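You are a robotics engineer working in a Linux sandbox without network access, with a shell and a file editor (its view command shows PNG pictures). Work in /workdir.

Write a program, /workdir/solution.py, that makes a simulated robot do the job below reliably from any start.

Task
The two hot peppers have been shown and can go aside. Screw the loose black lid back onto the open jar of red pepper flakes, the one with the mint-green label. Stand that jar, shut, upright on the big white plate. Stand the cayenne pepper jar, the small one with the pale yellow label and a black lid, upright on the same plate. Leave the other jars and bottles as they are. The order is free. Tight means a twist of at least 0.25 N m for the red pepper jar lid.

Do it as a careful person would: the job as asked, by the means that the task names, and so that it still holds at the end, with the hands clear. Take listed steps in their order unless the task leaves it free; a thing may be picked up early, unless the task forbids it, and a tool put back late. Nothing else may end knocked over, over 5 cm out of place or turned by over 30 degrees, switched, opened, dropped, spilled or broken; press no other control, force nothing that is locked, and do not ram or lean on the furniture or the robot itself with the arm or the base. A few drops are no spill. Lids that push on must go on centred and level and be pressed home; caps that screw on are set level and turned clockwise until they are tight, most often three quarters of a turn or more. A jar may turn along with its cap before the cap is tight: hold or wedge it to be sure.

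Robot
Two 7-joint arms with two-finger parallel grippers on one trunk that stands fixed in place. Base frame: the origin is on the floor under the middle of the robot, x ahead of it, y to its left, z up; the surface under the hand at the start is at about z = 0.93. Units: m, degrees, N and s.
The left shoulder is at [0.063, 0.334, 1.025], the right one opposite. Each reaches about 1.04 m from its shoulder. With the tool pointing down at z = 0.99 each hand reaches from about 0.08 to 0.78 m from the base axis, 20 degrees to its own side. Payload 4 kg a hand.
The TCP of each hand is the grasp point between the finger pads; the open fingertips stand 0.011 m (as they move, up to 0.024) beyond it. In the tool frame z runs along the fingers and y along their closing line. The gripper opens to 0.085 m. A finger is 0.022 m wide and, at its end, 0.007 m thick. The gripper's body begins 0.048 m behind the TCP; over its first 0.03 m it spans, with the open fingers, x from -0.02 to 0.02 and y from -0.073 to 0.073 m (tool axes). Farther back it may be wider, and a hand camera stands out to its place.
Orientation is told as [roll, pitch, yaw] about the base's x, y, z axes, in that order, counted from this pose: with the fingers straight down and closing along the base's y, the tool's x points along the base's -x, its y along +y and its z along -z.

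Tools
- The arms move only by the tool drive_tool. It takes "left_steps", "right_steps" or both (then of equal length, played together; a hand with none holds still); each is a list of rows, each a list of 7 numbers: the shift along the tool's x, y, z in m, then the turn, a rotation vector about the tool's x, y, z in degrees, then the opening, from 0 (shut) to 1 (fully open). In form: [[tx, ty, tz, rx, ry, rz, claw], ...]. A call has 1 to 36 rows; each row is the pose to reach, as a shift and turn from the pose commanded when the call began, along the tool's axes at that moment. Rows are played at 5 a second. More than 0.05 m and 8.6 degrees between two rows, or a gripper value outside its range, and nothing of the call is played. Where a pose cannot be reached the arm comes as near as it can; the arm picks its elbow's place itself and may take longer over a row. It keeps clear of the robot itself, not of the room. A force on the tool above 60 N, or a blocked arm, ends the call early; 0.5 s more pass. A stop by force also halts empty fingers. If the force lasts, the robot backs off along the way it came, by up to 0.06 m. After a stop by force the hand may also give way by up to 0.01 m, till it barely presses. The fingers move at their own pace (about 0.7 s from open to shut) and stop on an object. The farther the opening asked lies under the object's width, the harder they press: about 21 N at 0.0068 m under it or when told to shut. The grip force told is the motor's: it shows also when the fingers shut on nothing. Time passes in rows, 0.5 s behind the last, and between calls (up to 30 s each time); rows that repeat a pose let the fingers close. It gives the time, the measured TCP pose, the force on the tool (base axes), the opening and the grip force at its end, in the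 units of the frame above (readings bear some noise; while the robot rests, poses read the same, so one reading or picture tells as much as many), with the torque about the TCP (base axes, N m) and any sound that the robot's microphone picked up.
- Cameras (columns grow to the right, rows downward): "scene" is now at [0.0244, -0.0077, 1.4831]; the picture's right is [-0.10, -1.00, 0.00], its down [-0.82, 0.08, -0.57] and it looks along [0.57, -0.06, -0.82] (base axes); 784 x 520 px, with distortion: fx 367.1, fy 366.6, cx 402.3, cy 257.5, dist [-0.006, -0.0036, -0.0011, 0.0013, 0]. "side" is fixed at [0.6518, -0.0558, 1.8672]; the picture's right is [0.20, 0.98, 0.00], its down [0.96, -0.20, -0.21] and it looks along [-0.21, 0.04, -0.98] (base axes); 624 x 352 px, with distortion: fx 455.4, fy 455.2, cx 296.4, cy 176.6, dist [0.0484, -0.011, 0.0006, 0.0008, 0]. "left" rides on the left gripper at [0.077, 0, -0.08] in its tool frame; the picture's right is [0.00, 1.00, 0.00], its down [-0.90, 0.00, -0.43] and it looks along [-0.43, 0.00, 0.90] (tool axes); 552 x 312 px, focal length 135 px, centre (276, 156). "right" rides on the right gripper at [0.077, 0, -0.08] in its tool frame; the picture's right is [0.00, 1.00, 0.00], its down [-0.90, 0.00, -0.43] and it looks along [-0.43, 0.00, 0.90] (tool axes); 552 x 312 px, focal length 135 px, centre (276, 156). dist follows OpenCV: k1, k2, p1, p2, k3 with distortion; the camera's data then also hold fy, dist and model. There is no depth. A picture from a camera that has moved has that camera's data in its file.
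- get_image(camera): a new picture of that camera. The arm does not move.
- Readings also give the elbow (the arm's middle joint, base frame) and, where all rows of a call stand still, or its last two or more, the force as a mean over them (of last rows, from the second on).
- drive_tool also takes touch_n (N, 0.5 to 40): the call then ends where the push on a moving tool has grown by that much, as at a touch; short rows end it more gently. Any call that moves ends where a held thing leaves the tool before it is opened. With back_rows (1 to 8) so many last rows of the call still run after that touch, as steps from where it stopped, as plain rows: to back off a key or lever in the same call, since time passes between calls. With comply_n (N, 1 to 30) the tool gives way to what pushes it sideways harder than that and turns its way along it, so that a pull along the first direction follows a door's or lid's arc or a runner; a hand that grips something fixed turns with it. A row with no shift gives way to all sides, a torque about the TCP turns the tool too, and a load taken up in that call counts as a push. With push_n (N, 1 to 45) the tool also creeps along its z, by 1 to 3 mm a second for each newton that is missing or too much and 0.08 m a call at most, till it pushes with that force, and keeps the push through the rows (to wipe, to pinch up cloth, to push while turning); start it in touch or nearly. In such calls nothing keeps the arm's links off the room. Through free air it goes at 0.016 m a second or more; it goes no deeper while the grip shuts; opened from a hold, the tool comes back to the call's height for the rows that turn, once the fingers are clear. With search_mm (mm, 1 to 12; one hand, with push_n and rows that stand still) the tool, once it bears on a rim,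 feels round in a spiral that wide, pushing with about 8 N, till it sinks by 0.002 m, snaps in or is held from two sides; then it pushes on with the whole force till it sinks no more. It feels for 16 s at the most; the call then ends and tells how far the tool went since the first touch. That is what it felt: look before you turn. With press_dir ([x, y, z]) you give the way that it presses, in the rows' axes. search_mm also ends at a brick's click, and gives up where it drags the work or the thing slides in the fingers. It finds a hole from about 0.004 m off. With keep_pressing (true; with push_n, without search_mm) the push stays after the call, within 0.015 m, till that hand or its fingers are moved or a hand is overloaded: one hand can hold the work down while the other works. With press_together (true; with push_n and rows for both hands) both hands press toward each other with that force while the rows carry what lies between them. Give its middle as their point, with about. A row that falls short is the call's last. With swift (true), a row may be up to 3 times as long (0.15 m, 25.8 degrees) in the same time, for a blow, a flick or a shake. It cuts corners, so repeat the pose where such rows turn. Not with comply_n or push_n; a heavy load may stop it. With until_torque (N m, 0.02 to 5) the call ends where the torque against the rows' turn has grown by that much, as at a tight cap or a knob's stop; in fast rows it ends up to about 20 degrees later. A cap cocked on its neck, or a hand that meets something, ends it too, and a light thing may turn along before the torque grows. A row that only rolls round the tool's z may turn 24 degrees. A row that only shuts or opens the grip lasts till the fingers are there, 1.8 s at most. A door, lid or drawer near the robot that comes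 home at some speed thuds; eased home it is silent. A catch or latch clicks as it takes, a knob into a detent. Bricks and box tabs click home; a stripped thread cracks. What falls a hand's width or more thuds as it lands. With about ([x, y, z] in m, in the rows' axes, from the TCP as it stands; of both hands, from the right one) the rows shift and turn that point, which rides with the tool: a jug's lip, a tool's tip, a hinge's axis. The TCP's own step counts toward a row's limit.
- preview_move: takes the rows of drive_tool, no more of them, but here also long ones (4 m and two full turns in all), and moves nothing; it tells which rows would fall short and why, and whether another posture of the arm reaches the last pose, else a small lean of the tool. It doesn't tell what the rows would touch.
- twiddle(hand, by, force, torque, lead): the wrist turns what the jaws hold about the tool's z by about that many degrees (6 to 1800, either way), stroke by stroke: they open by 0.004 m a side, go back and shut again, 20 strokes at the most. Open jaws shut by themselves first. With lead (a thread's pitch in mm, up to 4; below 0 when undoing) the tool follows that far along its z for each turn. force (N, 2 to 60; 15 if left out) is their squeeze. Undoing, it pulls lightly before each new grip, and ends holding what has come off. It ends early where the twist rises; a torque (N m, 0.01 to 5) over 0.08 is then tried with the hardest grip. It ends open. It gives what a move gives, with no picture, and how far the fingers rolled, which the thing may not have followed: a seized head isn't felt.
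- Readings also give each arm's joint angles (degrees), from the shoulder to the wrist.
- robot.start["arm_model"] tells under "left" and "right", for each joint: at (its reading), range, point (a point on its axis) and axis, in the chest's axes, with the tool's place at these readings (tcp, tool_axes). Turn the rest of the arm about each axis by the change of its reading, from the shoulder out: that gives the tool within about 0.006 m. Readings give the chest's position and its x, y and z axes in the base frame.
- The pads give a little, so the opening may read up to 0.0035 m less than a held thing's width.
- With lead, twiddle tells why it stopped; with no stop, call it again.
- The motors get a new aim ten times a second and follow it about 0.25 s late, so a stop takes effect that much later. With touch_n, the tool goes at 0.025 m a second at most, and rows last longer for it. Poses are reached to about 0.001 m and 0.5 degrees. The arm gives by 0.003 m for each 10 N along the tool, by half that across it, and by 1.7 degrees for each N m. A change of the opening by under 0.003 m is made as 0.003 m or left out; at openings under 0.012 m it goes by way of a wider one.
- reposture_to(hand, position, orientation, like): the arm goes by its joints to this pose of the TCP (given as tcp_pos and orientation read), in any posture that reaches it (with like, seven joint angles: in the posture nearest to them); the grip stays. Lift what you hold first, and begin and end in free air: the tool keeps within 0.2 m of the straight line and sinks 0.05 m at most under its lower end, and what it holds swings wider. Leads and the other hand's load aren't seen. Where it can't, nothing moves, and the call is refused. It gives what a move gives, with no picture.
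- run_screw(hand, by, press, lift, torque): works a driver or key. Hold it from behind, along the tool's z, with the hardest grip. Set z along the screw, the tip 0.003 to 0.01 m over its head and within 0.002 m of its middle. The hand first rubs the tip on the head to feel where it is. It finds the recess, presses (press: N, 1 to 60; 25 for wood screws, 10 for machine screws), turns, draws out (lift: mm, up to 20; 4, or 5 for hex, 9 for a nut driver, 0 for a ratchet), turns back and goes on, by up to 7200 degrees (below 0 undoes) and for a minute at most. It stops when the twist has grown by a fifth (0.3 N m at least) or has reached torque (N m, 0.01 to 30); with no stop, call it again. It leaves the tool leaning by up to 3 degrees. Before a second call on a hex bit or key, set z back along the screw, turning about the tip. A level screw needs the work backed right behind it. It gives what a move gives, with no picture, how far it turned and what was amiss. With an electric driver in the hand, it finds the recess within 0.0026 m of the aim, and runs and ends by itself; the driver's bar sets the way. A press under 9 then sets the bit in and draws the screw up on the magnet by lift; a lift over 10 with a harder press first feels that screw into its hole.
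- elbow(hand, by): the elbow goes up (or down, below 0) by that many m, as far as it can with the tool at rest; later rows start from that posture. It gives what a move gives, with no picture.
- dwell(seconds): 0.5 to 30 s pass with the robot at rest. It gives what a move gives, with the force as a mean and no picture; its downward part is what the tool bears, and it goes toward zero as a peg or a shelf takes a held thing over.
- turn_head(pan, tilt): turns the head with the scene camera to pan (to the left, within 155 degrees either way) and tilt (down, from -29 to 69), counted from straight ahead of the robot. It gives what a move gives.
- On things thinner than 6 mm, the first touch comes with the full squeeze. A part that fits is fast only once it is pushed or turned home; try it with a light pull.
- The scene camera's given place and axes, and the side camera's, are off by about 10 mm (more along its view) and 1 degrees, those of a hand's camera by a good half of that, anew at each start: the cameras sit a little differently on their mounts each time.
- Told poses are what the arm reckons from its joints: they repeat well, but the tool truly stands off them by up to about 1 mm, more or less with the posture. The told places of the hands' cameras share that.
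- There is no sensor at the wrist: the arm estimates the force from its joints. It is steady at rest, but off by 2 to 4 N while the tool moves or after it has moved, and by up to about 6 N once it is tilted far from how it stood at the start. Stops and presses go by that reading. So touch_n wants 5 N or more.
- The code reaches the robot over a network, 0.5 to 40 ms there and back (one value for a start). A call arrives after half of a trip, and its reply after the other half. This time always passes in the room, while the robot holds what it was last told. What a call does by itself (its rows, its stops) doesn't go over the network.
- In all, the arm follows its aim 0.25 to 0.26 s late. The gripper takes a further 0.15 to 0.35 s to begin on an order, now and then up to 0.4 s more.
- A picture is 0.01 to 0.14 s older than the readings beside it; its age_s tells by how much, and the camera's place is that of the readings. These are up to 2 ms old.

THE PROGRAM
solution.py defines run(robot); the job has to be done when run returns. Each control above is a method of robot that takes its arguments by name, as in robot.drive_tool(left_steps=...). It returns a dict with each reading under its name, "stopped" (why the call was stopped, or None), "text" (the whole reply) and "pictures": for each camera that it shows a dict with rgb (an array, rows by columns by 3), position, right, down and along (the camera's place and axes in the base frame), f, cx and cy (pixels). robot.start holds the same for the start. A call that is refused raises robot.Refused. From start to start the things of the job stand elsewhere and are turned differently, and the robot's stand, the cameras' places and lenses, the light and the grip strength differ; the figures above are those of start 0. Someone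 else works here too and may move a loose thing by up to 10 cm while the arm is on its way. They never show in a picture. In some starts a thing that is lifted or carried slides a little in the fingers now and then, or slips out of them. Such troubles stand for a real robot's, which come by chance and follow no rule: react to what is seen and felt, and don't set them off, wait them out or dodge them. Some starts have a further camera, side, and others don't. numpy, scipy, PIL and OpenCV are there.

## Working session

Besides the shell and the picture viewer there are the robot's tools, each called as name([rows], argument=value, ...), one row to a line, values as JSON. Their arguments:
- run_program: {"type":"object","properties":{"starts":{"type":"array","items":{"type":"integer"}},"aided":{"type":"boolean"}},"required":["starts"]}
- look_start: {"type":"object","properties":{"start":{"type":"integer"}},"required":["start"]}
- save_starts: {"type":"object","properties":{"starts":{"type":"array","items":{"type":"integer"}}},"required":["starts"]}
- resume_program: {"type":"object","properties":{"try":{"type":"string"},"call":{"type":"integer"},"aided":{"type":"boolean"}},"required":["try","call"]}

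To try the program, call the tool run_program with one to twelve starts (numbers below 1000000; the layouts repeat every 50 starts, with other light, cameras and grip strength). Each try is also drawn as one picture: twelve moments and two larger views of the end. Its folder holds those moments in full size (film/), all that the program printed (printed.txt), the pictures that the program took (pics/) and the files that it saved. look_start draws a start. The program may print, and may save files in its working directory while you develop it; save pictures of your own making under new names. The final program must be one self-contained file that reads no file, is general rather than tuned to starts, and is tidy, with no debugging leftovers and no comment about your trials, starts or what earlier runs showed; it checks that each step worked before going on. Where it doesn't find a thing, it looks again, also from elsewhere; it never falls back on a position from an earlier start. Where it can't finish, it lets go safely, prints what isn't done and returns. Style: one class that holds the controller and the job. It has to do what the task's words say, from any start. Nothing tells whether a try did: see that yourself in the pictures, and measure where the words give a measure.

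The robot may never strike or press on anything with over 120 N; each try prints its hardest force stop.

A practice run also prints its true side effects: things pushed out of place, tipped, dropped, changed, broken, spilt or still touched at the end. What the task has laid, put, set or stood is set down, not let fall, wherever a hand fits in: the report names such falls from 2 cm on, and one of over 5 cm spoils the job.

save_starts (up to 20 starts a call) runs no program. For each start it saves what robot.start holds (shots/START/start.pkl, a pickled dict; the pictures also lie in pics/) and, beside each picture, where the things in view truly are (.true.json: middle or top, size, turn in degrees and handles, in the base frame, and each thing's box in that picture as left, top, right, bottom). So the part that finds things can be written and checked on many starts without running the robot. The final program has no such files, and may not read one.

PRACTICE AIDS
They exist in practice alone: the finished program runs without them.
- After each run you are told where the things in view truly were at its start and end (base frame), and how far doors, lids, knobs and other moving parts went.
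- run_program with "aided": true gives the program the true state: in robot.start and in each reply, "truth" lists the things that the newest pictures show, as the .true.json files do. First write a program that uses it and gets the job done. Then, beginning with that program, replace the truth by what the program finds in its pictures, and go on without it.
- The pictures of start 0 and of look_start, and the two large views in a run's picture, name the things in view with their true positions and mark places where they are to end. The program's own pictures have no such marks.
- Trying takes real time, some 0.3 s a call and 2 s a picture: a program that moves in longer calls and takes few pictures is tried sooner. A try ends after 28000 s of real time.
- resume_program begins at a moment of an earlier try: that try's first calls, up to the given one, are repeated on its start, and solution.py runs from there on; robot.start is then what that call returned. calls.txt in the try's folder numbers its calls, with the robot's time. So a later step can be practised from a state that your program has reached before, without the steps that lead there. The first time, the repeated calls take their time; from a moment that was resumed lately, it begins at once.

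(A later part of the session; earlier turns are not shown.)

```bash
cd /workdir && cat src/c_find.py src/d_plan.py
```

```text
# ---------------------------------------------------------------- finding things

# What shows of a thing: colour, radius, lower and upper end, and whether its end face has that colour.
MINT_LABEL = ("mint", JAR_RADIUS, *LABEL, False)
YELLOW_LABEL = ("yellow", JAR_RADIUS, *LABEL, False)
FLAKES = ("red", 0.015, 0.084, 0.085, True)
LID_ON_JAR = ("black", LID_RADIUS, SHUT_HEIGHT - LID_HEIGHT, SHUT_HEIGHT, True)
LOOSE_LID = ("black", LID_RADIUS, 0.0, LID_HEIGHT, True)
PLATE_RIM = ("white", PLATE_RADIUS, PLATE_HEIGHT - 0.001, PLATE_HEIGHT, True)


def make_thing(name, looks, top, radius, height, fit):
    """A round thing; `foot` is the middle of its underside and `axis` leads from there to its top.
    It counts as seen from that fit on."""
    return SimpleNamespace(name=name, looks=looks, top=top, radius=radius, height=height, fit=fit,
                           foot=None, axis=UP)


def looks_in(views, thing):
    """What these views can show of a thing: from right above it, only its top."""
    above = all(np.linalg.norm(np.cross(view.place - thing.foot, thing.axis)) < 0.042 for view in views)
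    return [thing.top] if above else thing.looks


def mark_colours(view, white):
    """Rate each pixel for the colours looked for; `white` is the counter's colour in this view."""
    def ramp(values, none, full):
        return np.clip((values - none) / (full - none), 0, 1)

    colours = cv2.GaussianBlur(view.rgb, (0, 0), 0.6) / np.float32(white)
    warm, yellow = tints(colours)
    light = colours.mean(2)
    bright = ramp(light, 0.95, 1.2) * ramp(np.hypot(warm + 0.04, yellow + 0.01), 0.16, 0.1)
    view.colours = {
        "mint": ramp(warm, -0.03, -0.14) * ramp(warm, -0.36, -0.28) * ramp(np.abs(yellow), 0.15, 0.09)
        * ramp(light, 0.3, 0.55),
        "yellow": ramp(yellow, 0.04, 0.14) * ramp(yellow, 0.33, 0.25) * ramp(np.abs(warm - 0.01), 0.18, 0.1)
        * ramp(light, 0.4, 0.65),
        "red": ramp(cv2.GaussianBlur(warm, (0, 0), 1), 0.04, 0.14) * ramp(light, 0.75, 0.5),
        "black": ramp(light + 2.3 * (warm + yellow), 0.85, 0.42)
        * ramp(np.hypot(warm + 0.03, yellow + 0.02), 0.16, 0.08),
        "white": cv2.GaussianBlur(cv2.morphologyEx(bright, cv2.MORPH_OPEN, disc(5)), (0, 0), 1.5)}


def outline_fit(view, look, feet, axes, blur):
    """For each place, how much better the look's colour holds inside its outline than outside,
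    and how much this view has to say about it."""
    colour, radius, low, high, faced = look
    toward = view.place - feet - axes * (low + high) / 2
    along = (toward * axes).sum(1, keepdims=True)
    front = unit(toward - along * axes)
    edge = np.arccos(np.minimum(1, radius / ((toward * front).sum(1, keepdims=True) + 1e-9)))
    far, near = np.where(along > 0, low, high), np.where(along > 0, high, low)
    arc, side = np.linspace(0, 1, 10, endpoint=False), np.linspace(0, 1, 5, endpoint=False)
    back = 2 * np.pi - 2 * edge if faced else -2 * edge
    angles = np.c_[edge * (2 * arc - 1), edge + 0 * side, edge + back * arc, -edge + 0 * side][..., None]
    heights = np.c_[far + 0 * arc, far + (near - far) * side, near + 0 * arc, near + (far - near) * side]
    corners = project(view, feet[:, None] + heights[..., None] * axes[:, None] + radius * (
        np.cos(angles) * front[:, None] + np.sin(angles) * np.cross(axes, front)[:, None]))
    sides = np.roll(corners, -1, 1) - corners
    lengths, middles = np.linalg.norm(sides, axis=-1), corners + sides / 2
    area = (middles[..., 0] * sides[..., 1]).sum(1)
    outward = unit(sides)[..., ::-1] * (1, -1) * np.sign(area)[:, None, None]
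    around = lengths.sum(1) + 1e-6
    thickness = np.abs(area) / around
    offset = np.maximum(1.3, blur * view.focal[0] / np.linalg.norm(toward, axis=1))
    core, inside, outside = (middles + outward * shift[:, None, None] for shift in (-thickness, -offset, offset))
    shown = lengths * (read(view.clear, inside) > 0.99) * (read(view.clear, outside) > 0.99)
    rating = view.colours[colour]
    contrast = 0.7 * read(rating, inside) + 0.3 * read(rating, core) - read(rating, outside)
    fit = (contrast * shown).sum(1) / np.maximum(shown.sum(1), 0.6 * around)
    return fit, np.clip(thickness / 2 - 0.6, 0, 2) * shown.sum(1) / around


def rim_fit(view, look, feet, _, blur):
    """The same for a wide, level rim, of which a quarter is enough to go by."""
    colour, radius, _, high, _ = look
    ring = level(np.arange(0, 360, 6))
    inside, outside = (project(view, feet[:, None] + high * UP + (radius + side * max(0.007, 1.5 * blur)) * ring)
                       for side in (-1, 1))
    shown = np.clip(np.linalg.norm(inside - outside, axis=-1) / 3, 0, 1)
    shown *= (read(view.clear, inside) > 0.99) * (read(view.clear, outside) > 0.99)
    contrast = read(view.colours[colour], inside) - read(view.colours[colour], outside)
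    return (contrast * shown).mean(1) / np.maximum(shown.mean(1), 0.25), 2 * shown.mean(1)


def fit_thing(views, looks, feet, axes, blur):
    """How well the thing fits at each place: its looks' fit, for which the better views count more."""
    axes = np.broadcast_to(axes, feet.shape)
    total = 0
    for look, share in zip(looks, (1.0, 0.6)):
        fit_in = rim_fit if look is PLATE_RIM else outline_fit
        fits, says = np.array([fit_in(view, look, feet, axes, blur) for view in views]).swapaxes(0, 1)
        says = says * (np.clip(fits, 0, 1) ** 2 + 0.02)
        total = total + share * (fits * says).sum(0) / (says.sum(0) + 0.005 * len(views))
    return total / (1.0, 1.6)[len(looks) - 1]


def refine(views, looks, foot, axis, reach=0.006):
    """The best place near a given one at the same height, and its fit."""
    while True:
        steps = np.linspace(-reach, reach, 7)
        feet = foot + combine(steps, steps, [0])
        fits = fit_thing(views, looks, feet, axis, max(0.002, reach / 3))
        foot = feet[fits.argmax()]
        reach /= 3
        if reach < 0.0005:
            return foot, fits.max()


def likely_cells(views, look, allowed, count):
    """Those of the allowed cells over which the views show a patch of the look's colour."""
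    colour, radius, low, high, _ = look
    points = grid(CELL) + UP * min(0.04, (low + high) / 2)
    amount, seen = 0, len(views) / 8
    for view in views:
        pixels = project(view, points)
        clear = read(view.clear, pixels)
        amount, seen = amount + read(view.colours[colour], pixels) * clear, seen + clear
    near, wide = (ndimage.gaussian_filter(amount / seen, k * radius / CELL) for k in (0.4, 1.4))
    return grid(CELL)[allowed][np.argsort((wide - near)[allowed])[:count]].astype(float)


def upright(thing):
    return thing.axis[2] > 0.7


def apart(one, other):
    """Level distance between places."""
    return np.linalg.norm(one[..., :2] - other[..., :2], axis=-1)


def thing_points(thing):
    """Points on a thing's surface."""
    first = unit(np.cross(thing.axis, (0.6, 0.8, 0.01)))
    ring = level(np.arange(0, 360, 30))[:, :2] @ np.array([first, np.cross(thing.axis, first)])
    heights = np.linspace(0, thing.height, int(thing.height / 0.02) + 2)
    return thing.foot + (heights[:, None, None] * thing.axis + thing.radius * ring).reshape(-1, 3)


def distance_map(thing):
    """How far each cell lies from the thing's outline on the counter; below zero under it."""
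    offsets = (grid(CELL) - thing.foot)[..., :2]
    if upright(thing):
        return np.linalg.norm(offsets, axis=-1) - thing.radius
    along = offsets @ unit(thing.axis[:2])
    across = np.abs(offsets @ unit(np.cross(thing.axis, UP)[:2]))
    return np.maximum(across - thing.radius, np.abs(along - thing.height / 2) - thing.height / 2)


# ---------------------------------------------------------------- paths and grips

FAST, SLOW, CAREFUL = 0.04, 0.016, 0.01     # the way made in one row
SNUG, ROOMY = 0.005, 0.02                   # the room kept beside things
LIFT = 0.007                                # how high a thing is carried over what lies under it
OPENING = 0.064
HEADINGS = np.arange(-165, 166, 15)
# The best height for a grip on a jar at each tilt, and the greatest.
JAR_GRIPS = {75: 0.055, 60: 0.06, 52: 0.066, 45: 0.07, 25: 0.078, 0: 0.079, -15: 0.079, -30: 0.078}
HIGHEST_GRIP = 0.087
LID_GRIP = 0.024                            # the TCP over the edge of a lid that is gripped from above
LID_SEATED = 0.093                          # the height of that edge on the jar, before the first turn
FLIP_TILTS = (55, -35)
STROKE = 40                                 # the turning hand keeps this near the holding hand's heading
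HOVER = 0.022                               # how high above that the lid is brought
PULL = 0.008                                # how far the hand rises to try the thread
TWIST_FELT, TWIST_ENOUGH, TWIST_ASKED = 0.12, 0.38, 0.55    # N m


@contextlib.contextmanager
def supposing(record, **values):
    """For planning: give some fields of a record other values for a while."""
    before = {name: getattr(record, name) for name in values}
    vars(record).update(values)
    try:
        yield
    finally:
        vars(record).update(before)


def rows_along(path, step):
    """Poses for the rows that play a path: at most `step` apart, and lingering at its bends."""
    moves = np.diff(path[:, :3], axis=0)
    swings, tilts, rolls = np.diff(path[:, 3:], axis=0).T
    shared = np.minimum(*(swings * rolls * np.cos(np.radians(ends)) for ends in (path[:-1, 4], path[1:, 4])))
    turns = np.sqrt(swings ** 2 + tilts ** 2 + rolls ** 2 - 2 * shared + 1e-9)
    lengths = np.linalg.norm(moves, axis=1)
    along = (unit(moves[:-1]) * unit(moves[1:])).sum(1)
    bends = np.minimum(1 - along, 1) * 1.5 * (np.minimum(lengths[:-1], lengths[1:]) > 0.002)
    efforts = np.maximum(lengths / step, turns / min(7, 350 * step))
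    times = np.cumsum(np.c_[np.r_[0, bends], efforts].ravel())
    ticks = np.linspace(0, times[-1], int(times[-1]) + 2)[1:]
    return np.stack([np.interp(ticks, times, column) for column in np.repeat(path, 2, 0)[1:-1].T], 1)


def between(starts, ends, count):
    """Straight paths of that many poses from the starts to the ends."""
    starts, ends = np.atleast_2d(starts)[:, None], np.atleast_2d(ends)[:, None]
    return starts + (ends - starts) * np.linspace(0, 1, count)[:, None]


def shifted(pose, shift):
    return pose + np.r_[shift, 0, 0, 0]


def widen(heights, margin):
    """The z that keeps this margin from everything on a map of heights."""
    heights = cv2.dilate(heights, disc(margin / CELL))
    return COUNTER + heights + min(margin, 0.015) * (heights > 0)


def lowest(poses, body, ceiling):
    """The lowest z of the TCP at which the body's points stay above a map, for each pose."""
    flat = poses.reshape(-1, 6)
    result = []
    for part in np.array_split(flat, len(flat) // 1500 + 1):
        points = body.astype(np.float32) @ tool_axes(part).astype(np.float32).transpose(0, 2, 1)
        points[..., :2] += part[:, None, :2].astype(np.float32)
        result.append((lookup(ceiling, points) - points[..., 2]).max(1))
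    return np.concatenate(result).reshape(poses.shape[:-1])


def stamp_arm(heights, pose, pivots):
    """A map of heights with an arm added to it."""
    hand = hand_points(OPENING) @ tool_axes(pose).T + pose[:3]
    for points, reach in ((hand, 0.01), (link_points(pivots) + 0.05 * UP, 0.06)):
        cells = np.floor((points[:, :2] - CORNER) / CELL).astype(int)
        inside = ((cells >= 0) & (cells < heights.shape)).all(1)
        layer = np.zeros_like(heights)
        np.maximum.at(layer, tuple(cells[inside].T), points[inside, 2] - COUNTER)
        heights = np.maximum(heights, cv2.dilate(layer, disc(reach / CELL)))
    return heights


def hop(paths, needed):
    """Paths that rise from their first pose, keep above the needed z and sink to their last."""
    needed = ndimage.maximum_filter1d(needed, 3, axis=1)
    raised = paths.copy()
    raised[..., 2] = np.minimum(np.maximum.accumulate(needed, 1), np.maximum.accumulate(needed[:, ::-1], 1)[:, ::-1])
    return np.concatenate([paths[:, :1], raised, paths[:, -1:]], 1)


def strain(arm, joints, pivots, shortfall, ceiling, robot):
    """A cost for postures. It is over 1 where a joint is all but at its limit or the links come close to the map
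    or to the points of the rest of the robot, and infinite where they would touch or the arm falls short."""
    spare = np.degrees(np.minimum(joints - arm.limits[:, 0], arm.limits[:, 1] - joints))
    spare[..., 3] = np.minimum(spare[..., 3], np.degrees(joints[..., 3]) / 2)
    spare = spare.min(-1)
    links = link_points(pivots)[..., 2:, :]
    room = np.minimum(links[..., 2] - 0.045 - lookup(ceiling, links), KDTree(robot).query(links)[0] - 0.125).min(-1)
    cost = 0.02 * np.maximum(0, 14 - spare) + 5 * np.maximum(0, 0.04 - room) + ((spare < 3) | (room < 0))
    return np.where((shortfall < 0.003) & (room > -0.012), cost, np.inf)


def lid_grip(tilt):
    """From the middle of a lying lid's underside to the TCP: how far back and how far up."""
    sin, cos = np.sin(np.radians(abs(tilt))), np.cos(np.radians(tilt))
    tip = tip_reach(2 * LID_RADIUS)
    return np.sign(tilt) * max(0, tip * sin - 0.011 * cos), tip * cos + 0.011 * sin + LID_GRIP - tip


def lid_pose(foot, heading, tilt):
    back, up = lid_grip(tilt)
    return np.r_[foot - back * level(heading) + up * UP, heading, tilt, 0]


def grips_on(thing):
    """The poses in which a thing can be gripped, and a cost for each."""
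    if thing.name == "lid":
        choices = combine(HEADINGS, (0, 30, 50))
        return np.array([lid_pose(thing.foot, *choice) for choice in choices]), choices[:, 1] / 200
    if not upright(thing):
        heading = bearing(thing.axis)
        ways = [(heading + turn, tilt) for turn in (0, -360 * np.sign(heading)) for tilt in (-15, -30, -45)]
        ways.append((heading - 180 * np.sign(heading), 45))
        choices = np.array([(*way, higher) for way in ways for higher in (0.004, 0.009, 0.014)])
        poses = [np.r_[thing.foot + 0.06 * thing.axis + higher * UP, way, tilt, 0] for way, tilt, higher in choices]
        return np.array(poses), np.abs(choices[:, 1]) / 200 + 30 * choices[:, 2]
    headings, tilts, shares = combine(np.arange(-165, 166, 7.5), JAR_GRIPS, (0, 0.25, 0.6, 1)).T
    best = np.array([JAR_GRIPS[tilt] for tilt in tilts])
    higher = shares * (HIGHEST_GRIP - best)
    poses = np.c_[thing.foot + np.outer(best + higher, UP), headings, tilts, 0 * tilts]
    return poses, np.minimum(1 - tilts / 75, 1) ** 2 + 12 * higher


def distinct(poses, costs):
    """Indices of the poses of finite cost, the cheapest first, without those much like a cheaper one."""
    chosen = []
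    for k in np.argsort(costs)[:np.isfinite(costs).sum()]:
        if not any(abs(poses[k, 3] - poses[j, 3]) < 20 and poses[k, 4] == poses[j, 4] for j in chosen):
            chosen.append(k)
    return chosen


def turning_path(foot, heading):
    """The turning hand's poses at a jar that stands at `foot`: above it, down on it, and through a stroke."""
    return np.array([np.r_[foot + (LID_SEATED + LID_GRIP + higher) * UP, heading + turn, 0, 0]
                     for higher, turn in ((HOVER, 0), (0, 0), (0, -STROKE), (0, STROKE))])


def hold_of(thing, tcp, axes):
    """The thing as it sits between the fingers, in the tool frame. `bias` is the slide that the hand's
    camera seems to show when there is none; `trail` is the way that the thing has been carried."""
    return SimpleNamespace(**{**vars(thing), "foot": (thing.foot - tcp) @ axes * (1, 0, 1),
                              "axis": unit(thing.axis @ axes * (1, 0, 1)), "bias": np.zeros(3), "trail": []})


def setting_down(hold, spots, headings):
    """The poses that stand a held thing upright on the spots, for all spots and headings."""
    tilt = np.degrees(np.arctan2(hold.axis[0], -hold.axis[2]))
    poses = np.array([np.r_[spot, heading, tilt, 0] for spot in spots for heading in headings])
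    poses[:, :3] -= tool_axes(poses) @ hold.foot
    return poses
```

```bash
cd /workdir && sed -n 1,400p src/e_job.py
```

```text
# ---------------------------------------------------------------- the controller

class PepperJob:
    """The robot's controller and the job that it does. A step that fails raises RuntimeError."""

    def __init__(self, robot):
        self.robot = robot
        self.reading = robot.start
        chest = np.array(self.reading["chest position"])
        self.arms = {hand: make_arm(robot.start["arm_model"][hand], chest) for hand in HANDS}
        self.opening = dict.fromkeys(HANDS, FULL_OPENING)
        self.held = {}                  # for each hand, the thing in it and how that sits there
        self.mounts = {camera: np.zeros(6) for camera in HANDS + ("scene",)}
        self.balance = {}               # the counter's hue in each camera
        self.counter = self.clutter = None
        self.plate = make_thing("plate", [PLATE_RIM], PLATE_RIM, PLATE_RADIUS, PLATE_HEIGHT, 0.45)
        self.pepper = make_thing("red pepper jar", [MINT_LABEL], FLAKES, JAR_RADIUS, SHUT_HEIGHT, 0.33)
        self.cayenne = make_thing("cayenne jar", [YELLOW_LABEL, LID_ON_JAR], LID_ON_JAR, JAR_RADIUS, SHUT_HEIGHT, 0.35)
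        self.lid = make_thing("lid", [LOOSE_LID], LOOSE_LID, LID_RADIUS, LID_HEIGHT, 0.6)
        self.lid_up = True              # None after a fall, till the lid has been felt
        self.lid_on = self.tight = False
        self.margin = SNUG              # the room kept for the open hand; none if nothing else will do
        self.last_grip = None           # the hand and pose of the grip begun last
        self.mishaps = []               # the grips after which something went wrong

    # ------------------------------------------------------------ readings and moves

    def frame(self, hand):
        """The measured TCP and tool axes."""
        turned = Rotation.from_euler("xyz", self.reading[hand + "_orientation"], degrees=True)
        return np.array(self.reading[hand + "_tcp_pos"]), turned.as_matrix() @ FINGERS_DOWN

    def pose(self, hand):
        tcp, axes = self.frame(hand)
        angles = np.arctan2([axes[0, 1], axes[2, 0]], [-axes[1, 1], -axes[2, 2]])
        return np.r_[tcp, np.degrees(angles), 0]

    def joints(self, hand):
        return np.radians(self.reading[hand + "_joint angles"])

    def pivots(self, hand):
        return forward(self.arms[hand], self.joints(hand)[None])[2][0]

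    def width(self, hand):
        return self.reading[hand + "_width"]

    def twist(self, hand):
        """The torque about the vertical between a hand and the other one, as the mean of what both feel."""
        return (self.reading[hand + "_wrist_torque"][2] - self.reading[OTHER[hand] + "_wrist_torque"][2]) / 2

    def steps(self, hand, poses):
        """The robot's rows for these poses, counted from the measured pose."""
        tcp, axes = self.frame(hand)
        turns = Rotation.from_matrix(axes.T @ tool_axes(poses)).as_rotvec(degrees=True)
        claw = np.full(len(poses), self.opening[hand] / FULL_OPENING)
        return {hand + "_steps": np.c_[(poses[:, :3] - tcp) @ axes, turns, claw].tolist()}

    def drive(self, rows, **options):
        """Play equally many poses for one or both hands; tell whether all were reached."""
        for first in range(0, max(map(len, rows.values())), 24):
            steps = {}
            for hand, poses in rows.items():
                steps.update(self.steps(hand, poses[first:first + 24]))
            self.reading = self.robot.drive_tool(**steps, **options)
            if self.reading["stopped"] or "out of reach" in self.reading["text"]:
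                return False
        return True

    def nearest(self, hand, poses):
        """That of the poses which is nearest to the measured one."""
        return poses[(np.abs(self.steps(hand, poses)[hand + "_steps"])[:, :6] @ np.repeat((200, 1), 3)).argmin()]

    def glide(self, paths):
        """Take one or both hands along their paths through free air; give the poses that they have got to."""
        rows = {hand: rows_along(np.array(path), FAST) for hand, path in paths.items()}
        count = max(map(len, rows.values()))
        self.drive({hand: np.pad(poses, ((0, count - len(poses)), (0, 0)), "edge") for hand, poses in rows.items()})
        return {hand: self.nearest(hand, np.vstack([paths[hand][0], rows[hand]])) for hand in paths}

    def slide(self, hand, poses, step=SLOW, **options):
        """Go from the present pose through these; tell whether the last was reached."""
        return self.drive({hand: rows_along(np.vstack([self.pose(hand), poses]), step)}, **options)

    def move(self, hand, poses, step=SLOW):
        if not self.slide(hand, poses, step):
            raise RuntimeError(f"the {hand} hand did not get where it was sent")

    def settle(self, hand, pose):
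        """Make up for what the arm has fallen short of a pose."""
        for _ in range(2):
            if np.linalg.norm(self.pose(hand)[:3] - pose[:3]) > 0.0006:
                self.move(hand, pose)

    def set_opening(self, hand, width):
        if self.opening[hand] != width:
            self.opening[hand] = width
            self.reading = self.robot.drive_tool(**{hand + "_steps": [[0] * 6 + [width / FULL_OPENING]] * 2})

    def lower(self, hand, pose, beyond):
        """Sink straight down to a pose and that far beyond it; tell whether something bore the hand."""
        for height, step in ((0.005, 0.005), (-beyond, 0.0015)):
            if self.pose(hand)[2] > pose[2] + height + 0.001:
                if not self.slide(hand, shifted(pose, height * UP), step, touch_n=6):
                    return True
        return False

    # ------------------------------------------------------------ looking

    def view(self, camera, picture=None):
        """A new picture as a view, with the robot's parts that may hide something in it."""
        covers = []
        cube = combine(*[(-0.045, 0.045)] * 3)
        for hand in HANDS:
            (tcp, axes), pivots = self.frame(hand), self.pivots(hand)
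            parts = [part.reshape(-1, 3) @ axes.T + tcp for part in hand_parts(self.width(hand))]
            links = [np.r_[pivots[a] + cube, pivots[b] + cube] for a, b in ((1, 3), (3, 5), (5, 6))]
            covers += parts[:7] if hand == camera else parts + links
        picture = picture or self.robot.get_image(camera=camera)["pictures"][camera]
        return make_view(camera, picture, self.mounts[camera], covers)

    def look(self, *cameras):
        """New views from calibrated cameras, their colours rated."""
        views = [self.view(camera) for camera in cameras]
        bare = grid(CELL)[self.counter & (self.heights() == 0)]
        for view in views:
            mask_robot(view, 2)
            pixels = project(view, bare)
            light = read(view.rgb, pixels).mean(1)[read(view.clear, pixels) > 0.99]
            mark_colours(view, self.balance[view.camera] * np.median(light if len(light) > 200 else view.rgb))
        return views

    def lookout(self, hand, x, y, roll=0):
        """A pose above all things on the counter, in line with the shoulder."""
        out = np.array([x, y]) - self.arms[hand].pivots[1, :2]
        tilt = np.interp(np.linalg.norm(out), (0.3, 0.6, 0.83), (12, 30, 55))
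        return np.array([x, y, COUNTER + TALLEST + 0.075, bearing(out), tilt, roll])

    def rest(self, hand):
        return self.lookout(hand, 0.42, 0.6 * SIDE[hand])

    def square_elbow(self, hand, pose):
        """Go to a pose in line with the shoulder with the elbow in that line too, if it has wandered off."""
        if abs(self.joints(hand)[2]) > 0.5 or apart(self.frame(hand)[0], pose) > 0.01:
            like = [-SIDE[hand] * pose[3], 10, 0, 60, 0, 100, SIDE[hand] * pose[5]]
            with contextlib.suppress(self.robot.Refused):
                self.reading = self.robot.reposture_to(hand=hand, position=pose[:3].tolist(),
                                                       orientation=orientation(pose), like=list(map(float, like)))

    def unfold(self, hand):
        """Lift a hand, which starts pointing down, straight up over all things; give its pose there."""
        tcp, axes = self.frame(hand)
        top = self.lookout(hand, *tcp[:2])
        wrist = SIDE[hand] * np.degrees(self.joints(hand)[6])
        roll = wrist + (top[3] - bearing(axes[:, 0]) - wrist + 180) % 360 - 180
        top[5] = np.clip(roll, -150, 150)
        path = [np.r_[tcp[:2], z, top[3], 0, roll] for z in (tcp[2], max(tcp[2], top[2] - 0.1))]
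        reached = self.glide({hand: path + [top]})[hand]
        self.square_elbow(hand, top)
        return self.nearest(hand, np.array([reached, top]))

    def sweep(self, poses):
        """Views from all over the counter. The hands go side by side from these poses to their rests."""
        views = []
        ways = {hand: np.sign(poses[hand][5]) or SIDE[hand] for hand in HANDS}
        for row, (x, roll) in enumerate(((0.3, 125), (0.5, 50), (0.82, 0), (0.66, 0), (0.36, 0))):
            for y in (0.09, 0.27, 0.45)[::-1 if row % 2 else 1]:
                poses = self.glide({hand: [poses[hand], self.lookout(hand, x, y - offset, roll * ways[hand])]
                                    for hand, offset in zip(HANDS, (0, 0.54))})
                views += [self.view(hand) for hand in HANDS]
        self.glide({hand: [poses[hand], self.rest(hand)] for hand in HANDS})
        for hand in HANDS:
            self.square_elbow(hand, self.rest(hand))
        return views + [self.view("scene")]

    def survey(self, views):
        """Map the counter and find the things of the job; the first survey calibrates the cameras."""
        if self.clutter is None and not calibrate(views, self.mounts):
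            raise RuntimeError("the counter was not made out")
        for view in views:
            mask_robot(view, 3)
        bares, whites = bare_counter(views)
        for view, white in zip(views, whites):
            mark_colours(view, white)
        for camera in self.mounts:
            hues = [white / white.mean() for view, white in zip(views, whites) if view.camera == camera]
            self.balance[camera] = np.median(hues, 0)
        self.counter, heights = carve(views, bares)
        for thing in self.loose_things():
            if not self.locate(thing, views, self.counter if thing.foot is None else self.vacant(), thing.fit):
                thing.foot = None
        if self.lid.foot is None and self.pepper.foot is not None and not self.lid_on:
            self.note_lid(fit_thing(views, [LID_ON_JAR], self.pepper.foot[None], self.pepper.axis, 0.003)[0] > 0.5)
        for thing in self.placed_things():
            heights[distance_map(thing) < (0.03 if thing is self.plate else 0.012)] = 0
        heights *= cv2.dilate(cv2.morphologyEx(np.uint8(heights > 0), cv2.MORPH_OPEN, disc(2)), disc(1.5))
        self.clutter = heights if self.clutter is None else np.minimum(heights, self.clutter)
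        dbg('survey', self.reading['time'], {c: np.r_[m[:3] * 1000, np.degrees(m[3:])].round(1).tolist() for c, m in self.mounts.items()})  #dbg

    def laid(self, middles, headings):
        """Feet and axes of jars that lie with the middles of their labels over these places, at all headings."""
        ways = np.tile(level(headings), (len(middles), 1))
        feet = np.repeat(middles, len(headings), 0) - np.mean(LABEL) * ways
        heads = feet + SHUT_HEIGHT * ways
        for ends in (feet, heads):
            ends[:, 2] = self.ground(ends) + JAR_RADIUS
        return feet, unit(heads - feet)

    def locate(self, thing, views, allowed, needed):
        """Search these cells for a thing; if it shows with the needed fit, note where it stands or lies."""
        places = likely_cells(views, thing.looks[0], allowed, 40000 // len(views))
        if thing is not self.plate:
            places[:, 2] = self.ground(places)
        best = fit_thing(views, thing.looks, places, UP, 0.004).argmax()
        found = [(*refine(views, thing.looks, places[best], UP), UP)]
        if thing.height == SHUT_HEIGHT and found[0][1] < thing.fit + 0.12:
            feet, axes = self.laid(places[:200], np.arange(0, 360, 15))
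            best = fit_thing(views, thing.looks, feet, axes, 0.005).argmax()
            near = self.laid([feet[best] + np.mean(LABEL) * axes[best]], bearing(axes[best]) + np.arange(-12, 13, 3))
            found += [(*refine(views, thing.looks, foot, axis), axis) for foot, axis in zip(*near)]
        foot, fit, axis = max(found, key=lambda entry: entry[1])
        dbg('  locate', thing.name, foot, axis, round(fit, 2))  #dbg
        if fit > needed:
            thing.foot, thing.axis = foot, axis
        return fit > needed

    def confirm(self, thing, views, closely=False):
        """Tell whether the views show a thing where it was or within a hand's breadth of there.
        Its place is kept unless it has been moved, or is seen closely."""
        looks = looks_in(views, thing)
        unmoved = fit_thing(views, looks, thing.foot[None], thing.axis, 0.003)[0]
        foot, fit = refine(views, looks, thing.foot, thing.axis, 0.009)
        dbg('  confirm', thing.name, [v.camera for v in views], foot, round(fit, 2), round(unmoved, 2))  #dbg
        steady = apart(foot, thing.foot) < 0.006
        if not (steady and fit > thing.fit):
            nearby = self.vacant() & (apart(grid(CELL), thing.foot) < 0.15)
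            if self.locate(thing, views, nearby, max(thing.fit + 0.12, unmoved + 0.3, fit - 0.05)):
                return True
        seen = fit > (0.27 if steady else thing.fit + 0.1)
        if seen and closely:
            thing.foot = foot
        return seen

    def anything_moved(self, views):
        """Check the places of the plate and the jars that are not in a hand."""
        moved = False
        for view, (hand, (_, hold)) in itertools.product(views, self.held.items()):
            tcp, axes = self.frame(hand)
            view.covers.append(tcp + thing_points(hold) @ axes.T)
            mask_robot(view, 2)
        for thing in self.placed_things():
            if thing is not self.lid and all(thing is not held for held, _ in self.held.values()):
                before = thing.foot
                moved |= self.confirm(thing, views) and apart(thing.foot, before) > 0.014
        return moved

    # ------------------------------------------------------------ the map

    def loose_things(self):
        return [self.plate, self.pepper, self.cayenne] + ([] if self.lid_on else [self.lid])

    def placed_things(self):
        return [thing for thing in self.loose_things() if thing.foot is not None]

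    def vacant(self):
        """The cells of the counter on which none of the other things stands."""
        return self.counter & (self.clutter < 0.04)

    def plate_heights(self, places):
        if self.plate.foot is None:
            return np.zeros(places.shape[:-1])
        radii = (PLATE_WELL, PLATE_WELL + 0.02, PLATE_RADIUS - 0.01, PLATE_RADIUS)
        heights = (PLATE_FLOOR, 0.017, PLATE_HEIGHT, PLATE_HEIGHT)
        return np.interp(apart(places, self.plate.foot), radii, heights, right=0)

    def ground(self, places):
        return COUNTER + self.plate_heights(places)

    def heights(self, without=None, hand=None):
        """Heights over the counter of all but one thing; for a hand, also of the other arm."""
        heights = np.maximum(self.clutter, self.plate_heights(grid(CELL))).astype(np.float32)
        for thing in self.placed_things():
            if thing is not without and thing is not self.plate:
                top = thing_points(thing)[:, 2].max() - COUNTER
                heights = np.maximum(heights, np.float32(top) * (distance_map(thing) < 0.001))
        return stamp_arm(heights, self.pose(OTHER[hand]), self.pivots(OTHER[hand])) if hand else heights

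    def free_spots(self, thing, room):
        """Spots on the counter with that much room round them, and a cost for each."""
        open_space = ndimage.distance_transform_edt(self.heights(thing) == 0) * CELL
        inland = ndimage.distance_transform_edt(np.pad(self.counter, 1))[1:-1, 1:-1] * CELL
        costs = 4 * np.maximum(0, room + 0.04 - open_space) + 4 * np.maximum(0, 0.16 - inland)
        usable = np.zeros_like(self.counter)
        usable[::5, ::5] = ((open_space > room) & (inland > 0.06))[::5, ::5]
        return grid(CELL)[usable].astype(float), costs[usable]

    def plate_spots(self, jar):
        """Spots for a jar in the plate's well. The first jar leaves the nearer side to the second."""
        other = self.cayenne if jar is self.pepper else self.pepper
        spots = self.plate.foot + PLATE_FLOOR * UP + 0.039 * level(np.arange(0, 360, 30))
        if other.foot is None:
            return spots, np.zeros(len(spots))
        if apart(other.foot, self.plate.foot) < PLATE_RADIUS:
            spots = np.r_[spots, [self.plate.foot + PLATE_FLOOR * UP]]
        room = apart(spots, other.foot)
        usable = room > min(0.07, room.max() - 0.003)
        return spots[usable], 4 * (room.max() - room[usable])

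    def served(self, jar):
        return (jar.foot is not None and self.plate.foot is not None and upright(jar)
                and apart(jar.foot, self.plate.foot) < PLATE_WELL - 0.012)

    # ------------------------------------------------------------ planning

    def strains(self, hand, joints, paths, heights):
        """The joints and the cost of the posture at each pose of the paths."""
        joints, pivots, shortfall = follow(self.arms[hand], joints, paths)
        robot = np.r_[TRUNK, link_points(self.pivots(OTHER[hand]))]
        return joints, strain(self.arms[hand], joints, pivots, shortfall, widen(heights, 0.045), robot)

    def weigh(self, hand, poses, heights, start=None, lift=0.0):
        """A cost for holding the open hand in each pose and for lifting it that far from there,
        infinite where that cannot be done. Also gives the joints at each pose."""
        pose, joints = start or (self.pose(hand), self.joints(hand))
        costs, postures = np.zeros(len(poses)), np.zeros((len(poses), 7))
        near = np.linalg.norm(poses[:, :3] - 0.31 * tool_axes(poses)[..., 2] - self.arms[hand].pivots[1], axis=1) < 0.74
        costs[~near] = np.inf
        for margin, price in ((self.margin, np.inf), (0.01, 0.3), (ROOMY, 0.15)):
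            free = np.flatnonzero(np.isfinite(costs))
            if not len(free):
                return costs, postures
            costs[free[lowest(poses[free], hand_points(OPENING), widen(heights, margin)) > poses[free, 2]]] += price
        paths = np.pad(between(pose, poses[free], 12), ((0, 0), (0, 4), (0, 0)), "edge")
        paths[:, -2:, 2] += lift
        joints, strains = self.strains(hand, joints, paths, heights)
        postures[free] = joints[:, -3]
        costs[free] += np.where(strains[:, [-3, -1]].max(1) < 1, strains[:, -3], np.inf)
        for other, grip in self.mishaps:
            costs += 0.3 * (other == hand) * (np.abs(poses - grip)[:, :5] < (0.02, 0.02, 0.02, 20, 10)).all(1)
        return costs, postures

    def routes(self, hand, goal, heights, hold=None, start=None, limit=np.inf):
        """Paths to a goal with their costs, the best first. They go straight or by one turning point.
        An empty hand keeps above the jars; a held thing is kept as low as can be."""
        pose, joints = start or (self.pose(hand), self.joints(hand))
        spills = hold is not None and hold.name == self.pepper.name and not self.lid_on
        if hold is None:
            body, dear = hand_points(self.opening[hand], 0.025), 0
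            ceiling = np.maximum(widen(heights, ROOMY), COUNTER + SHUT_HEIGHT + 0.015)
        else:
            body, dear = np.r_[hand_points(2 * hold.radius, 0.022), thing_points(hold)], 120 if spills else 25
            ceiling = widen(heights, SNUG) + LIFT
        inland = cv2.erode(np.uint8(self.counter), disc(10))
        middle = (pose + goal) / 2
        offsets = np.linspace(-0.24, 0.24, 9)
        turns = np.unique(np.round((goal[3] - middle[3]) * np.array([-1, 0, 1]) / 10)) * 10
        tilts = (0, 25) if hold is None or hold.name == self.lid.name else (0,)
        found = []
        for detours in (np.zeros((1, 6)), combine(offsets, offsets, [0], turns, tilts, [0])):
            paths = np.concatenate([between(pose, middle + detours, 20), between(middle + detours, goal, 20)[:, 1:]], 1)
            needed = lowest(paths, body, ceiling)
            paths = hop(paths, np.maximum(needed, paths[..., 2]) if hold is None else needed)
            moves = np.diff(paths, axis=1)
            lengths = np.linalg.norm(moves[..., :3], axis=-1) + 0.002 * np.linalg.norm(moves[..., 3:], axis=-1)
            rates = 1 + dear * np.maximum(0, paths[:, 1:, 2] - min(pose[2], goal[2]) - LIFT)
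            if hold is not None:
                rates += 4 * (1 - lookup(inland, paths[:, 1:]))
                rates += 3 * (lowest(paths[:, 1:], body, widen(heights, 0.015)) > paths[:, 1:, 2] + 0.004)
            costs = (lengths * rates).sum(1)
            order = np.argsort(costs)
            order = order[costs[order] < limit]
            for batch in np.array_split(order[:240], 4):
                if len(batch):
                    dense = np.concatenate([between(paths[batch, 0], paths[batch, 1], 5), paths[batch, 2:-2],
                                            between(paths[batch, -2], paths[batch, -1], 5)], 1)
                    totals = costs[batch] + self.strains(hand, joints, dense, heights)[1][:, 1:].max(1) / 2
                    found += [(total, paths[k]) for total, k in zip(totals, batch) if np.isfinite(total)]
                    if np.isfinite(totals).any():
                        break
            if found and found[0][0] < 1.25 * np.linalg.norm((goal - pose) * (1, 1, 1, 0.002, 0.002, 0)) + 0.25:
                break
        return sorted(found, key=lambda route: route[0])

    def best_delivery(self, hand, hold, spots, prices, heights, start=None, limit=np.inf):
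        """The cost and the paths of the best way to stand a held thing on one of the spots."""
        pose = start[0] if start else self.pose(hand)
        headings = np.r_[pose[3], HEADINGS]
        goals = setting_down(hold, spots, headings)
        costs = self.weigh(hand, goals, heights, start, 0.07)[0] + np.repeat(prices, len(headings))
        guesses = costs + apart(goals, pose) + 0.002 * np.abs(goals[:, 3] - pose[3])
        best = limit, []
        for k in np.argsort(guesses)[:3]:
            if guesses[k] < best[0] - 0.15:
                routes = self.routes(hand, goals[k], heights, hold, start, best[0] - costs[k])
                if routes and costs[k] + routes[0][0] < best[0]:
                    best = costs[k] + routes[0][0], [path for _, path in routes]
        return best

    def best_grip(self, thing, spots, prices, limit):
```

```bash
cd /workdir && sed -n 400,730p src/e_job.py
```

```text
    def best_grip(self, thing, spots, prices, limit):
        """The cost, hand and grip of the best way to bring a thing to one of the spots."""
        grips, prices_of_grips = grips_on(thing)
        choices = []
        for hand in HANDS:
            heights = self.heights(thing, hand)
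            costs, postures = self.weigh(hand, grips, heights)
            costs += prices_of_grips
            choices += [(costs[k], hand, grips[k], postures[k], heights) for k in distinct(grips, costs)]
        best = np.inf, None, None
        nearest = (prices + apart(spots, thing.foot)).min()
        for count, (cost, hand, grip, joints, heights) in enumerate(sorted(choices, key=lambda choice: choice[0])):
            if cost + nearest > limit - 0.3 or count >= (10 if best[1] else 40):
                break
            hold = hold_of(thing, grip[:3], tool_axes(grip))
            rest, paths = self.best_delivery(hand, hold, spots, prices, heights, (grip, joints), limit - cost)
            if paths and self.rehearse(hand, thing, np.vstack([grip, paths[0]])):
                limit = cost + rest
                best = limit, hand, grip
                dbg('  option', hand, grip, round(cost, 2), round(rest, 2), 'to', paths[0][-1], 'rise', round(paths[0][:, 2].max() - grip[2], 3))  #dbg
        return best

    def view_pose(self, hand, grip):
        """A pose back from a grip, above the jars, from which the camera sees what is to be gripped."""
        heights = self.heights(hand=hand)
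        backs = np.array([0.14, 0.11, 0.08, 0.05, 0.02])
        poses = np.array([shifted(grip, -back * tool_axes(grip)[:, 2]) for back in backs])
        ceiling = np.maximum(widen(heights, ROOMY), COUNTER + SHUT_HEIGHT + 0.015)
        poses[:, 2] = np.maximum(poses[:, 2], lowest(poses, hand_points(OPENING), ceiling) + 0.003)
        costs = self.weigh(hand, poses, heights)[0] + 3 * (poses[:, 2] - backs)
        return poses[costs.argmin()] if np.isfinite(costs.min()) else None

    def within_reach(self, hand, path):
        """Tell whether the robot itself finds all of a path within reach."""
        rows = rows_along(path, FAST)
        rows = rows[np.unique(np.linspace(0, len(rows) - 1, 36).round().astype(int))]
        try:
            return hand + " hand would fall short" not in self.robot.preview_move(**self.steps(hand, rows))
        except self.robot.Refused:
            return False

    def rehearse(self, hand, thing, path):
        """Check that the hand can come to a thing, go along a path with it, and lift off at the end.
        If so, give the readings that the robot would have at the end of the path."""
        first = self.view_pose(hand, path[0])
        routes = [] if first is None else self.routes(hand, first, self.heights(hand=hand))
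        if not routes:
            return None
        whole = np.vstack([routes[0][1], path, shifted(path[-1], 0.06 * UP)])
        rows = rows_along(whole[:-1], FAST)
        (joints,), strains = self.strains(hand, self.joints(hand), np.r_[rows, between(*whole[-2:], 3)[0]][None],
                                          self.heights(thing, hand))
        dbg('  rehearse', hand, path[0], strains.max().round(2))  #dbg
        if strains[0, 3:].max() > 1 or not self.within_reach(hand, whole):
            return None
        return {**self.reading, hand + "_tcp_pos": path[-1, :3], hand + "_orientation": orientation(path[-1]),
                hand + "_joint angles": np.degrees(joints[len(rows)])}

    def holding_grips(self, foot):
        """Grips that hold a jar at `foot` while the other hand turns its lid: rough cost, hand and pose."""
        heights = self.heights(self.pepper)
        holds = np.array([np.r_[foot + (JAR_GRIPS[75] + higher) * UP, heading, 75, 0]
                          for higher in (0, 0.005) for heading in HEADINGS])
        turns = np.array([np.r_[foot + (LID_SEATED + LID_GRIP + higher) * UP, heading, 0, 0]
                          for higher in (-0.004, HOVER + 0.01) for heading in HEADINGS])
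        choices = []
        for hand, turner in OTHER.items():
            turning, postures = self.weigh(turner, turns, heights)
            turning = ndimage.maximum_filter1d(turning.reshape(2, -1).max(0), 7, mode="constant", cval=np.inf)
            if np.isfinite(turning.min()):
                holding, joints = self.weigh(hand, holds, heights)
                own = link_points(forward(self.arms[hand], joints)[2])
                other = link_points(forward(self.arms[turner], np.tile(postures[:len(HEADINGS)], (2, 1)))[2])
                room = np.linalg.norm(own[:, :, None] - other[:, None], axis=-1).min((1, 2))
                costs = holding + np.tile(turning, 2) + 10 * (holds[:, 2] - holds[0, 2])
                costs += np.where(room > 0.15, 5 * np.maximum(0, 0.24 - room), np.inf)
                choices += [(costs[k], hand, holds[k]) for k in distinct(holds, costs)]
        return sorted(choices, key=lambda choice: choice[0])

    def best_capping(self, foot):
        """The best rehearsed way to cap the jar at `foot`. It costs more if the lid must be shifted first."""
        best = SimpleNamespace(cost=np.inf)
        with supposing(self.pepper, foot=foot, axis=UP):
            for cost, holder, grip in self.holding_grips(foot)[:8]:
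                reading = cost < best.cost - 0.25 and self.rehearse(holder, self.pepper, grip[None])
                if not reading:
                    continue
                with supposing(self, reading=reading):
                    fetching = np.inf if self.lid_on else self.best_fetch(OTHER[holder], grip[3])[0]
                    lid_ready = self.lid_on or fetching < np.inf
                    if fetching == np.inf and self.rehearse(OTHER[holder], None, turning_path(foot, grip[3])):
                        fetching = 0 if self.lid_on else 1
                dbg('  capping at', foot, holder, grip[3], round(cost, 2), round(fetching, 2))  #dbg
                if cost + fetching < best.cost:
                    best = SimpleNamespace(cost=cost + fetching, holder=holder, grip=grip, reading=reading,
                                           lid_ready=lid_ready)
        return best

    def lid_grips(self, hand, foot, heading):
        """Grips from above on a lid at `foot`, best turned that way: cost, pose and joints."""
        grips = np.array([lid_pose(foot, way, 0) for way in HEADINGS])
        costs, postures = self.weigh(hand, grips, self.heights(self.lid, hand))
        costs += 0.002 * np.abs(HEADINGS - heading)
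        return [(costs[k], grips[k], postures[k]) for k in distinct(grips, costs)]

    def best_fetch(self, hand, heading):
        """The cost and pose of the best grip that brings the lid onto the held jar and turns it there."""
        turning = turning_path(self.pepper.foot, heading)
        for cost, grip, joints in self.lid_grips(hand, self.lid.foot, heading)[:4]:
            hold = hold_of(self.lid, grip[:3], tool_axes(grip))
            routes = self.routes(hand, turning[0], self.heights(self.lid, hand), hold, (grip, joints))
            if routes and self.rehearse(hand, self.lid, np.vstack([routes[0][1], turning])):
                return cost, grip
        return np.inf, None

    def best_flip(self, foot):
        """The cost, hand and heading for turning over a lid that lies at `foot`."""
        tilts = np.linspace(*FLIP_TILTS, 5)
        poses = np.array([lid_pose(foot, heading, tilt) for heading in HEADINGS for tilt in tilts])
        costs = np.array([self.weigh(hand, poses, self.heights(self.lid, hand))[0].reshape(-1, len(tilts)).max(1)
                          for hand in HANDS])
        hand, way = np.unravel_index(costs.argmin(), costs.shape)
        return costs.min(), HANDS[hand], HEADINGS[way]

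    def good_spots(self, thing, room, rate, check):
        """A few other spots for a thing, with their costs: `rate` gives a rough cost, and `check` a sure one.
        They are looked for in rounds, further and further off."""
        spots, prices = self.free_spots(thing, room)
        distances = apart(spots, thing.foot)
        reach = np.min([apart(spots, arm.pivots[1]) for arm in self.arms.values()], 0)
        untried = (reach < 0.72) & (distances > 0.03 * upright(thing))
        for _ in range(4):
            likely, good = {}, {}
            for k in np.argsort(prices + 2 * distances):
                if untried[k] and len(likely) < 10 and (apart(spots[list(likely)], spots[k]) > 0.04).all():
                    untried[k], rough = False, prices[k] + 2 * distances[k] + rate(spots[k])
                    if np.isfinite(rough):
                        likely[k] = rough
            for k in sorted(likely, key=likely.get):
                if sum(cost < likely[k] + 0.3 for cost in good.values()) < 3:
                    good[k] = prices[k] + check(spots[k])
            chosen = [k for k in good if np.isfinite(good[k])]
            if chosen:
                break
        return spots[chosen], np.array([good[k] for k in chosen])

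    # ------------------------------------------------------------ handling things

    def playable(self, hand, paths):
        """The first of the paths that is within reach."""
        for path in paths[:12]:
            if self.within_reach(hand, path):
                return path
        raise RuntimeError(f"the {hand} hand finds no way")

    def travel(self, hand, goal):
        """Take the empty hand to a pose, over all that stands between."""
        heights = self.heights(hand=hand)
        routes = self.routes(hand, goal, heights) or self.routes(hand, goal, self.heights())
        self.move(hand, self.playable(hand, [path for _, path in routes])[1:], FAST)

    def close_in(self, hand, goal, thing):
        """Bring the open hand the last way to a thing."""
        path = between(self.pose(hand), goal, 20)
        needed = lowest(path, hand_points(OPENING), widen(self.heights(thing), SNUG))
        path[0, :, 2] = np.maximum(path[0, :, 2], np.maximum.accumulate(needed[0, ::-1])[::-1])
        self.move(hand, np.vstack([path[0], goal]))
        self.settle(hand, goal)

    def approach(self, hand, thing, grip):
        """Go to just before a grip, looking twice on the way; give the grip as corrected by that."""
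        planned, axis = thing.foot, thing.axis
        self.set_opening(hand, OPENING)
        first = self.view_pose(hand, grip)
        if first is None:
            raise RuntimeError(f"the {hand} hand finds no place to see the {thing.name} from")
        self.travel(hand, first)
        views = self.look(hand, "scene")
        self.confirm(thing, views, closely=True)
        if self.anything_moved(views) or apart(thing.foot, planned) > 0.012:
            raise RuntimeError("something has been moved")
        near = shifted(grip, thing.foot - planned - 0.045 * tool_axes(grip)[:, 2])
        near[2] = max(near[2], lowest(near, hand_points(OPENING), widen(self.heights(thing), SNUG)))
        self.close_in(hand, near, thing)
        if not self.confirm(thing, self.look(hand), closely=True):
            raise RuntimeError(f"the {thing.name} is not where it was")
        if apart(thing.foot, planned) > 0.015 or thing.axis @ axis < 0.97:
            raise RuntimeError(f"the {thing.name} has been moved")
        return shifted(grip, thing.foot - planned)

    def gripping(self, hand):
        return self.opening[hand] == 0 and 0.039 < self.width(hand) < 0.054

    def take(self, hand, thing, grip):
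        """Grip a thing where it stands, and note how it sits between the fingers."""
        dbg('take', self.reading['time'], hand, thing.name, grip)  #dbg
        self.last_grip = hand, grip
        self.close_in(hand, self.approach(hand, thing, grip), thing)
        self.set_opening(hand, 0)
        if not self.gripping(hand):
            raise RuntimeError(f"the grip on the {thing.name} missed")
        (tcp, axes), views = self.frame(hand), self.look(hand)
        centred = tcp + axes @ hold_of(thing, tcp, axes).foot
        foot, fit = refine(views, looks_in(views, thing), centred, thing.axis, 0.004)
        dbg('  gripped', self.pose(hand), self.width(hand), self.reading[hand + '_grasp_force'], 'seen', thing.foot, 'in hand', foot, round(fit, 2), np.degrees(self.joints(hand)))  #dbg
        if fit > thing.fit:
            thing.foot = (thing.foot + foot) / 2
        hold = hold_of(thing, tcp, axes)
        hold.trail.append(self.pose(hand))
        thing.foot = tcp + axes @ hold.foot
        self.held[hand] = thing, hold
        hold.bias = self.seen_slide(hand, views, 0.0015 * np.arange(-3, 4), 0.001 * np.arange(-3, 4))[0]

    def seen_slide(self, hand, views, along, across):
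        """Of the held thing's slides along its axis and across it, that which fits the views best,
        in the tool frame, and how much better it fits than none."""
        (thing, hold), (tcp, axes) = self.held[hand], self.frame(hand)
        amounts = np.r_[np.zeros((1, 2)), combine(along, across)]
        slides = amounts @ np.array([hold.axis, np.cross((0, 1, 0), hold.axis)])
        fits, axis = np.zeros(len(slides)), axes @ hold.axis
        for view in views:
            feet = tcp + (hold.foot + hold.bias * (view.camera == hand) + slides) @ axes.T
            with supposing(thing, foot=feet[0], axis=axis):
                for look in looks_in([view], thing):
                    fit, says = outline_fit(view, look, feet, np.tile(axis, (len(feet), 1)), 0.002)
                    fits += np.maximum(fit, 0) * np.minimum(1, says / 0.3)
        best = (fits - np.abs(amounts) @ (3, 6)).argmax()
        dbg('  hold', self.pose(hand), self.width(hand), round(fits[0], 2), round(fits[best], 2), amounts[best])  #dbg
        return slides[best], fits[best] - fits[0]

    def has_slid(self, hand, views):
        """Tell whether the held thing sits otherwise than it did, and note how it sits now.
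        A jar only sinks; the lid may go either way, and only the hand's own view tells it from the fingers."""
        thing, hold = self.held[hand]
        if not self.gripping(hand):
            raise RuntimeError(f"the {thing.name} slipped out of the fingers")
        views, upward, needed = (views[:1], 7, 0.36) if thing is self.lid else (views, 2, 0.3)
        slide, gain = self.seen_slide(hand, views, 0.002 * np.arange(-14, upward), 0.002 * np.arange(-8, 9))
        if gain < needed or np.linalg.norm(slide) < 0.005:
            return False
        hold.foot = hold.foot + slide
        dbg('slid', slide, round(gain, 2))  #dbg
        return True

    def carry(self, hand, paths):
        """Carry the held thing to just above a path's end, watching it and the room on the way.
        Give that end, or None if something has changed and the way must be planned anew."""
        thing, hold = self.held[hand]
        path = self.playable(hand, paths)
        dbg('carry', self.reading['time'], path[[0, len(path) // 2, -1]].ravel(), 'rise', round(path[:, 2].max() - path[0, 2], 3))  #dbg
        rows = rows_along(path[:-1], CAREFUL if thing is self.pepper and not self.lid_on else SLOW)
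        for part in np.array_split(rows, len(rows) // 9 + 1):
            arrived = self.drive({hand: part})
            hold.trail += list(part[:apart(part, self.pose(hand)).argmin() + 1])
            views = self.look(hand, "scene")
            if self.has_slid(hand, views) | self.anything_moved(views) or not arrived:
                return None
        return path[-1]

    def deliver(self, hand, find_spots):
        """Stand the held thing on one of the spots that `find_spots` gives, and let go of it."""
        thing, hold = self.held[hand]
        for _ in range(5):
            goal = self.carry(hand, self.best_delivery(hand, hold, *find_spots(), self.heights(thing, hand))[1])
            if goal is not None:
                break
        else:
            raise RuntimeError(f"the {thing.name} does not stay in the fingers")
        self.set_down(hand, goal)

    def set_down(self, hand, goal):
        """Lower the held thing till it stands, and let go of it."""
        thing, hold = self.held[hand]
        touched = self.lower(hand, goal, 0.03)
        dbg('  down', self.reading['time'], touched, self.pose(hand), goal)  #dbg
        if not touched or self.pose(hand)[2] > goal[2] + 0.03:
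            raise RuntimeError(f"the {thing.name} did not touch down")
        thing.foot, thing.axis = goal[:3] + tool_axes(goal) @ hold.foot, UP
        self.release(hand)

    def put_back(self, hand):
        """Take the held thing back the way that it came, and set it down where it was."""
        thing, hold = self.held[hand]
        goal = setting_down(hold, [np.r_[thing.foot[:2], self.ground(thing.foot)]], [hold.trail[0][3]])[0]
        if not upright(thing):
            goal = hold.trail[0]
        back = shifted(np.array(hold.trail[:0:-1] + [goal]), max(LIFT, goal[2] - hold.trail[0][2]) * UP)
        self.move(hand, back, CAREFUL)
        self.lower(hand, goal, 0.015)

    def release(self, hand):
        """Open the fingers, draw them back from the thing between them as far as there is room, and lift them."""
        self.set_opening(hand, OPENING)
        thing, _ = self.held.pop(hand, (None, None))
        body, pose, heights = hand_points(OPENING), self.pose(hand), self.heights(thing, hand)
        backs = between(pose, shifted(pose, -0.045 * tool_axes(pose)[:, 2]), 10)[0]
        rises = np.clip(lowest(backs, body, widen(self.heights(), 0.015)) - backs[:, 2], 0.01, 0.09)
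        tops = np.array([shifted(back, rise * UP) for back, rise in zip(backs, rises)])
        paths = np.concatenate([between(pose, backs, 4), between(backs, tops, 4)], 1)
        costs = self.strains(hand, self.joints(hand), paths, heights)[1][:, 1:].max(1) - 0.05 * np.arange(10)
        costs[1:][np.cumsum(lowest(backs, body, widen(heights, 0)) > backs[:, 2])[1:] > 0] = np.inf
        self.slide(hand, paths[costs.argmin()])

    def go_rest(self, hand):
        """Take an open hand to its rest; if it finds no way, it rises and goes there by its joints."""
        rest = self.rest(hand)
        if apart(self.pose(hand), rest) > 0.01:
            try:
                self.travel(hand, rest)
            except RuntimeError:
                self.slide(hand, np.r_[self.pose(hand)[:2], rest[2] + 0.02, self.pose(hand)[3], 45, 0])
                if self.pose(hand)[2] < rest[2] - 0.02:
                    raise
            self.square_elbow(hand, rest)

    def withdraw(self, hand, thing):
        """Check from above the thing that a hand has let go of, and take the hand to its rest."""
        pose = self.view_pose(hand, np.r_[thing.foot + thing.height / 2 * UP, self.pose(hand)[3:]])
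        if pose is not None:
            with contextlib.suppress(RuntimeError):
                self.travel(hand, pose)
        seen = self.confirm(thing, self.look(hand, "scene"))
        self.go_rest(hand)
        if not seen:
            raise RuntimeError(f"the {thing.name} is not where it was put")

    def bring(self, thing, find_spots, limit=np.inf):
        """Move a thing to one of the spots; False if there is no way within the limit of cost."""
        spots, prices = find_spots()
        _, hand, grip = self.best_grip(thing, spots, prices, limit) if len(spots) else (None,) * 3
        if hand is None:
```

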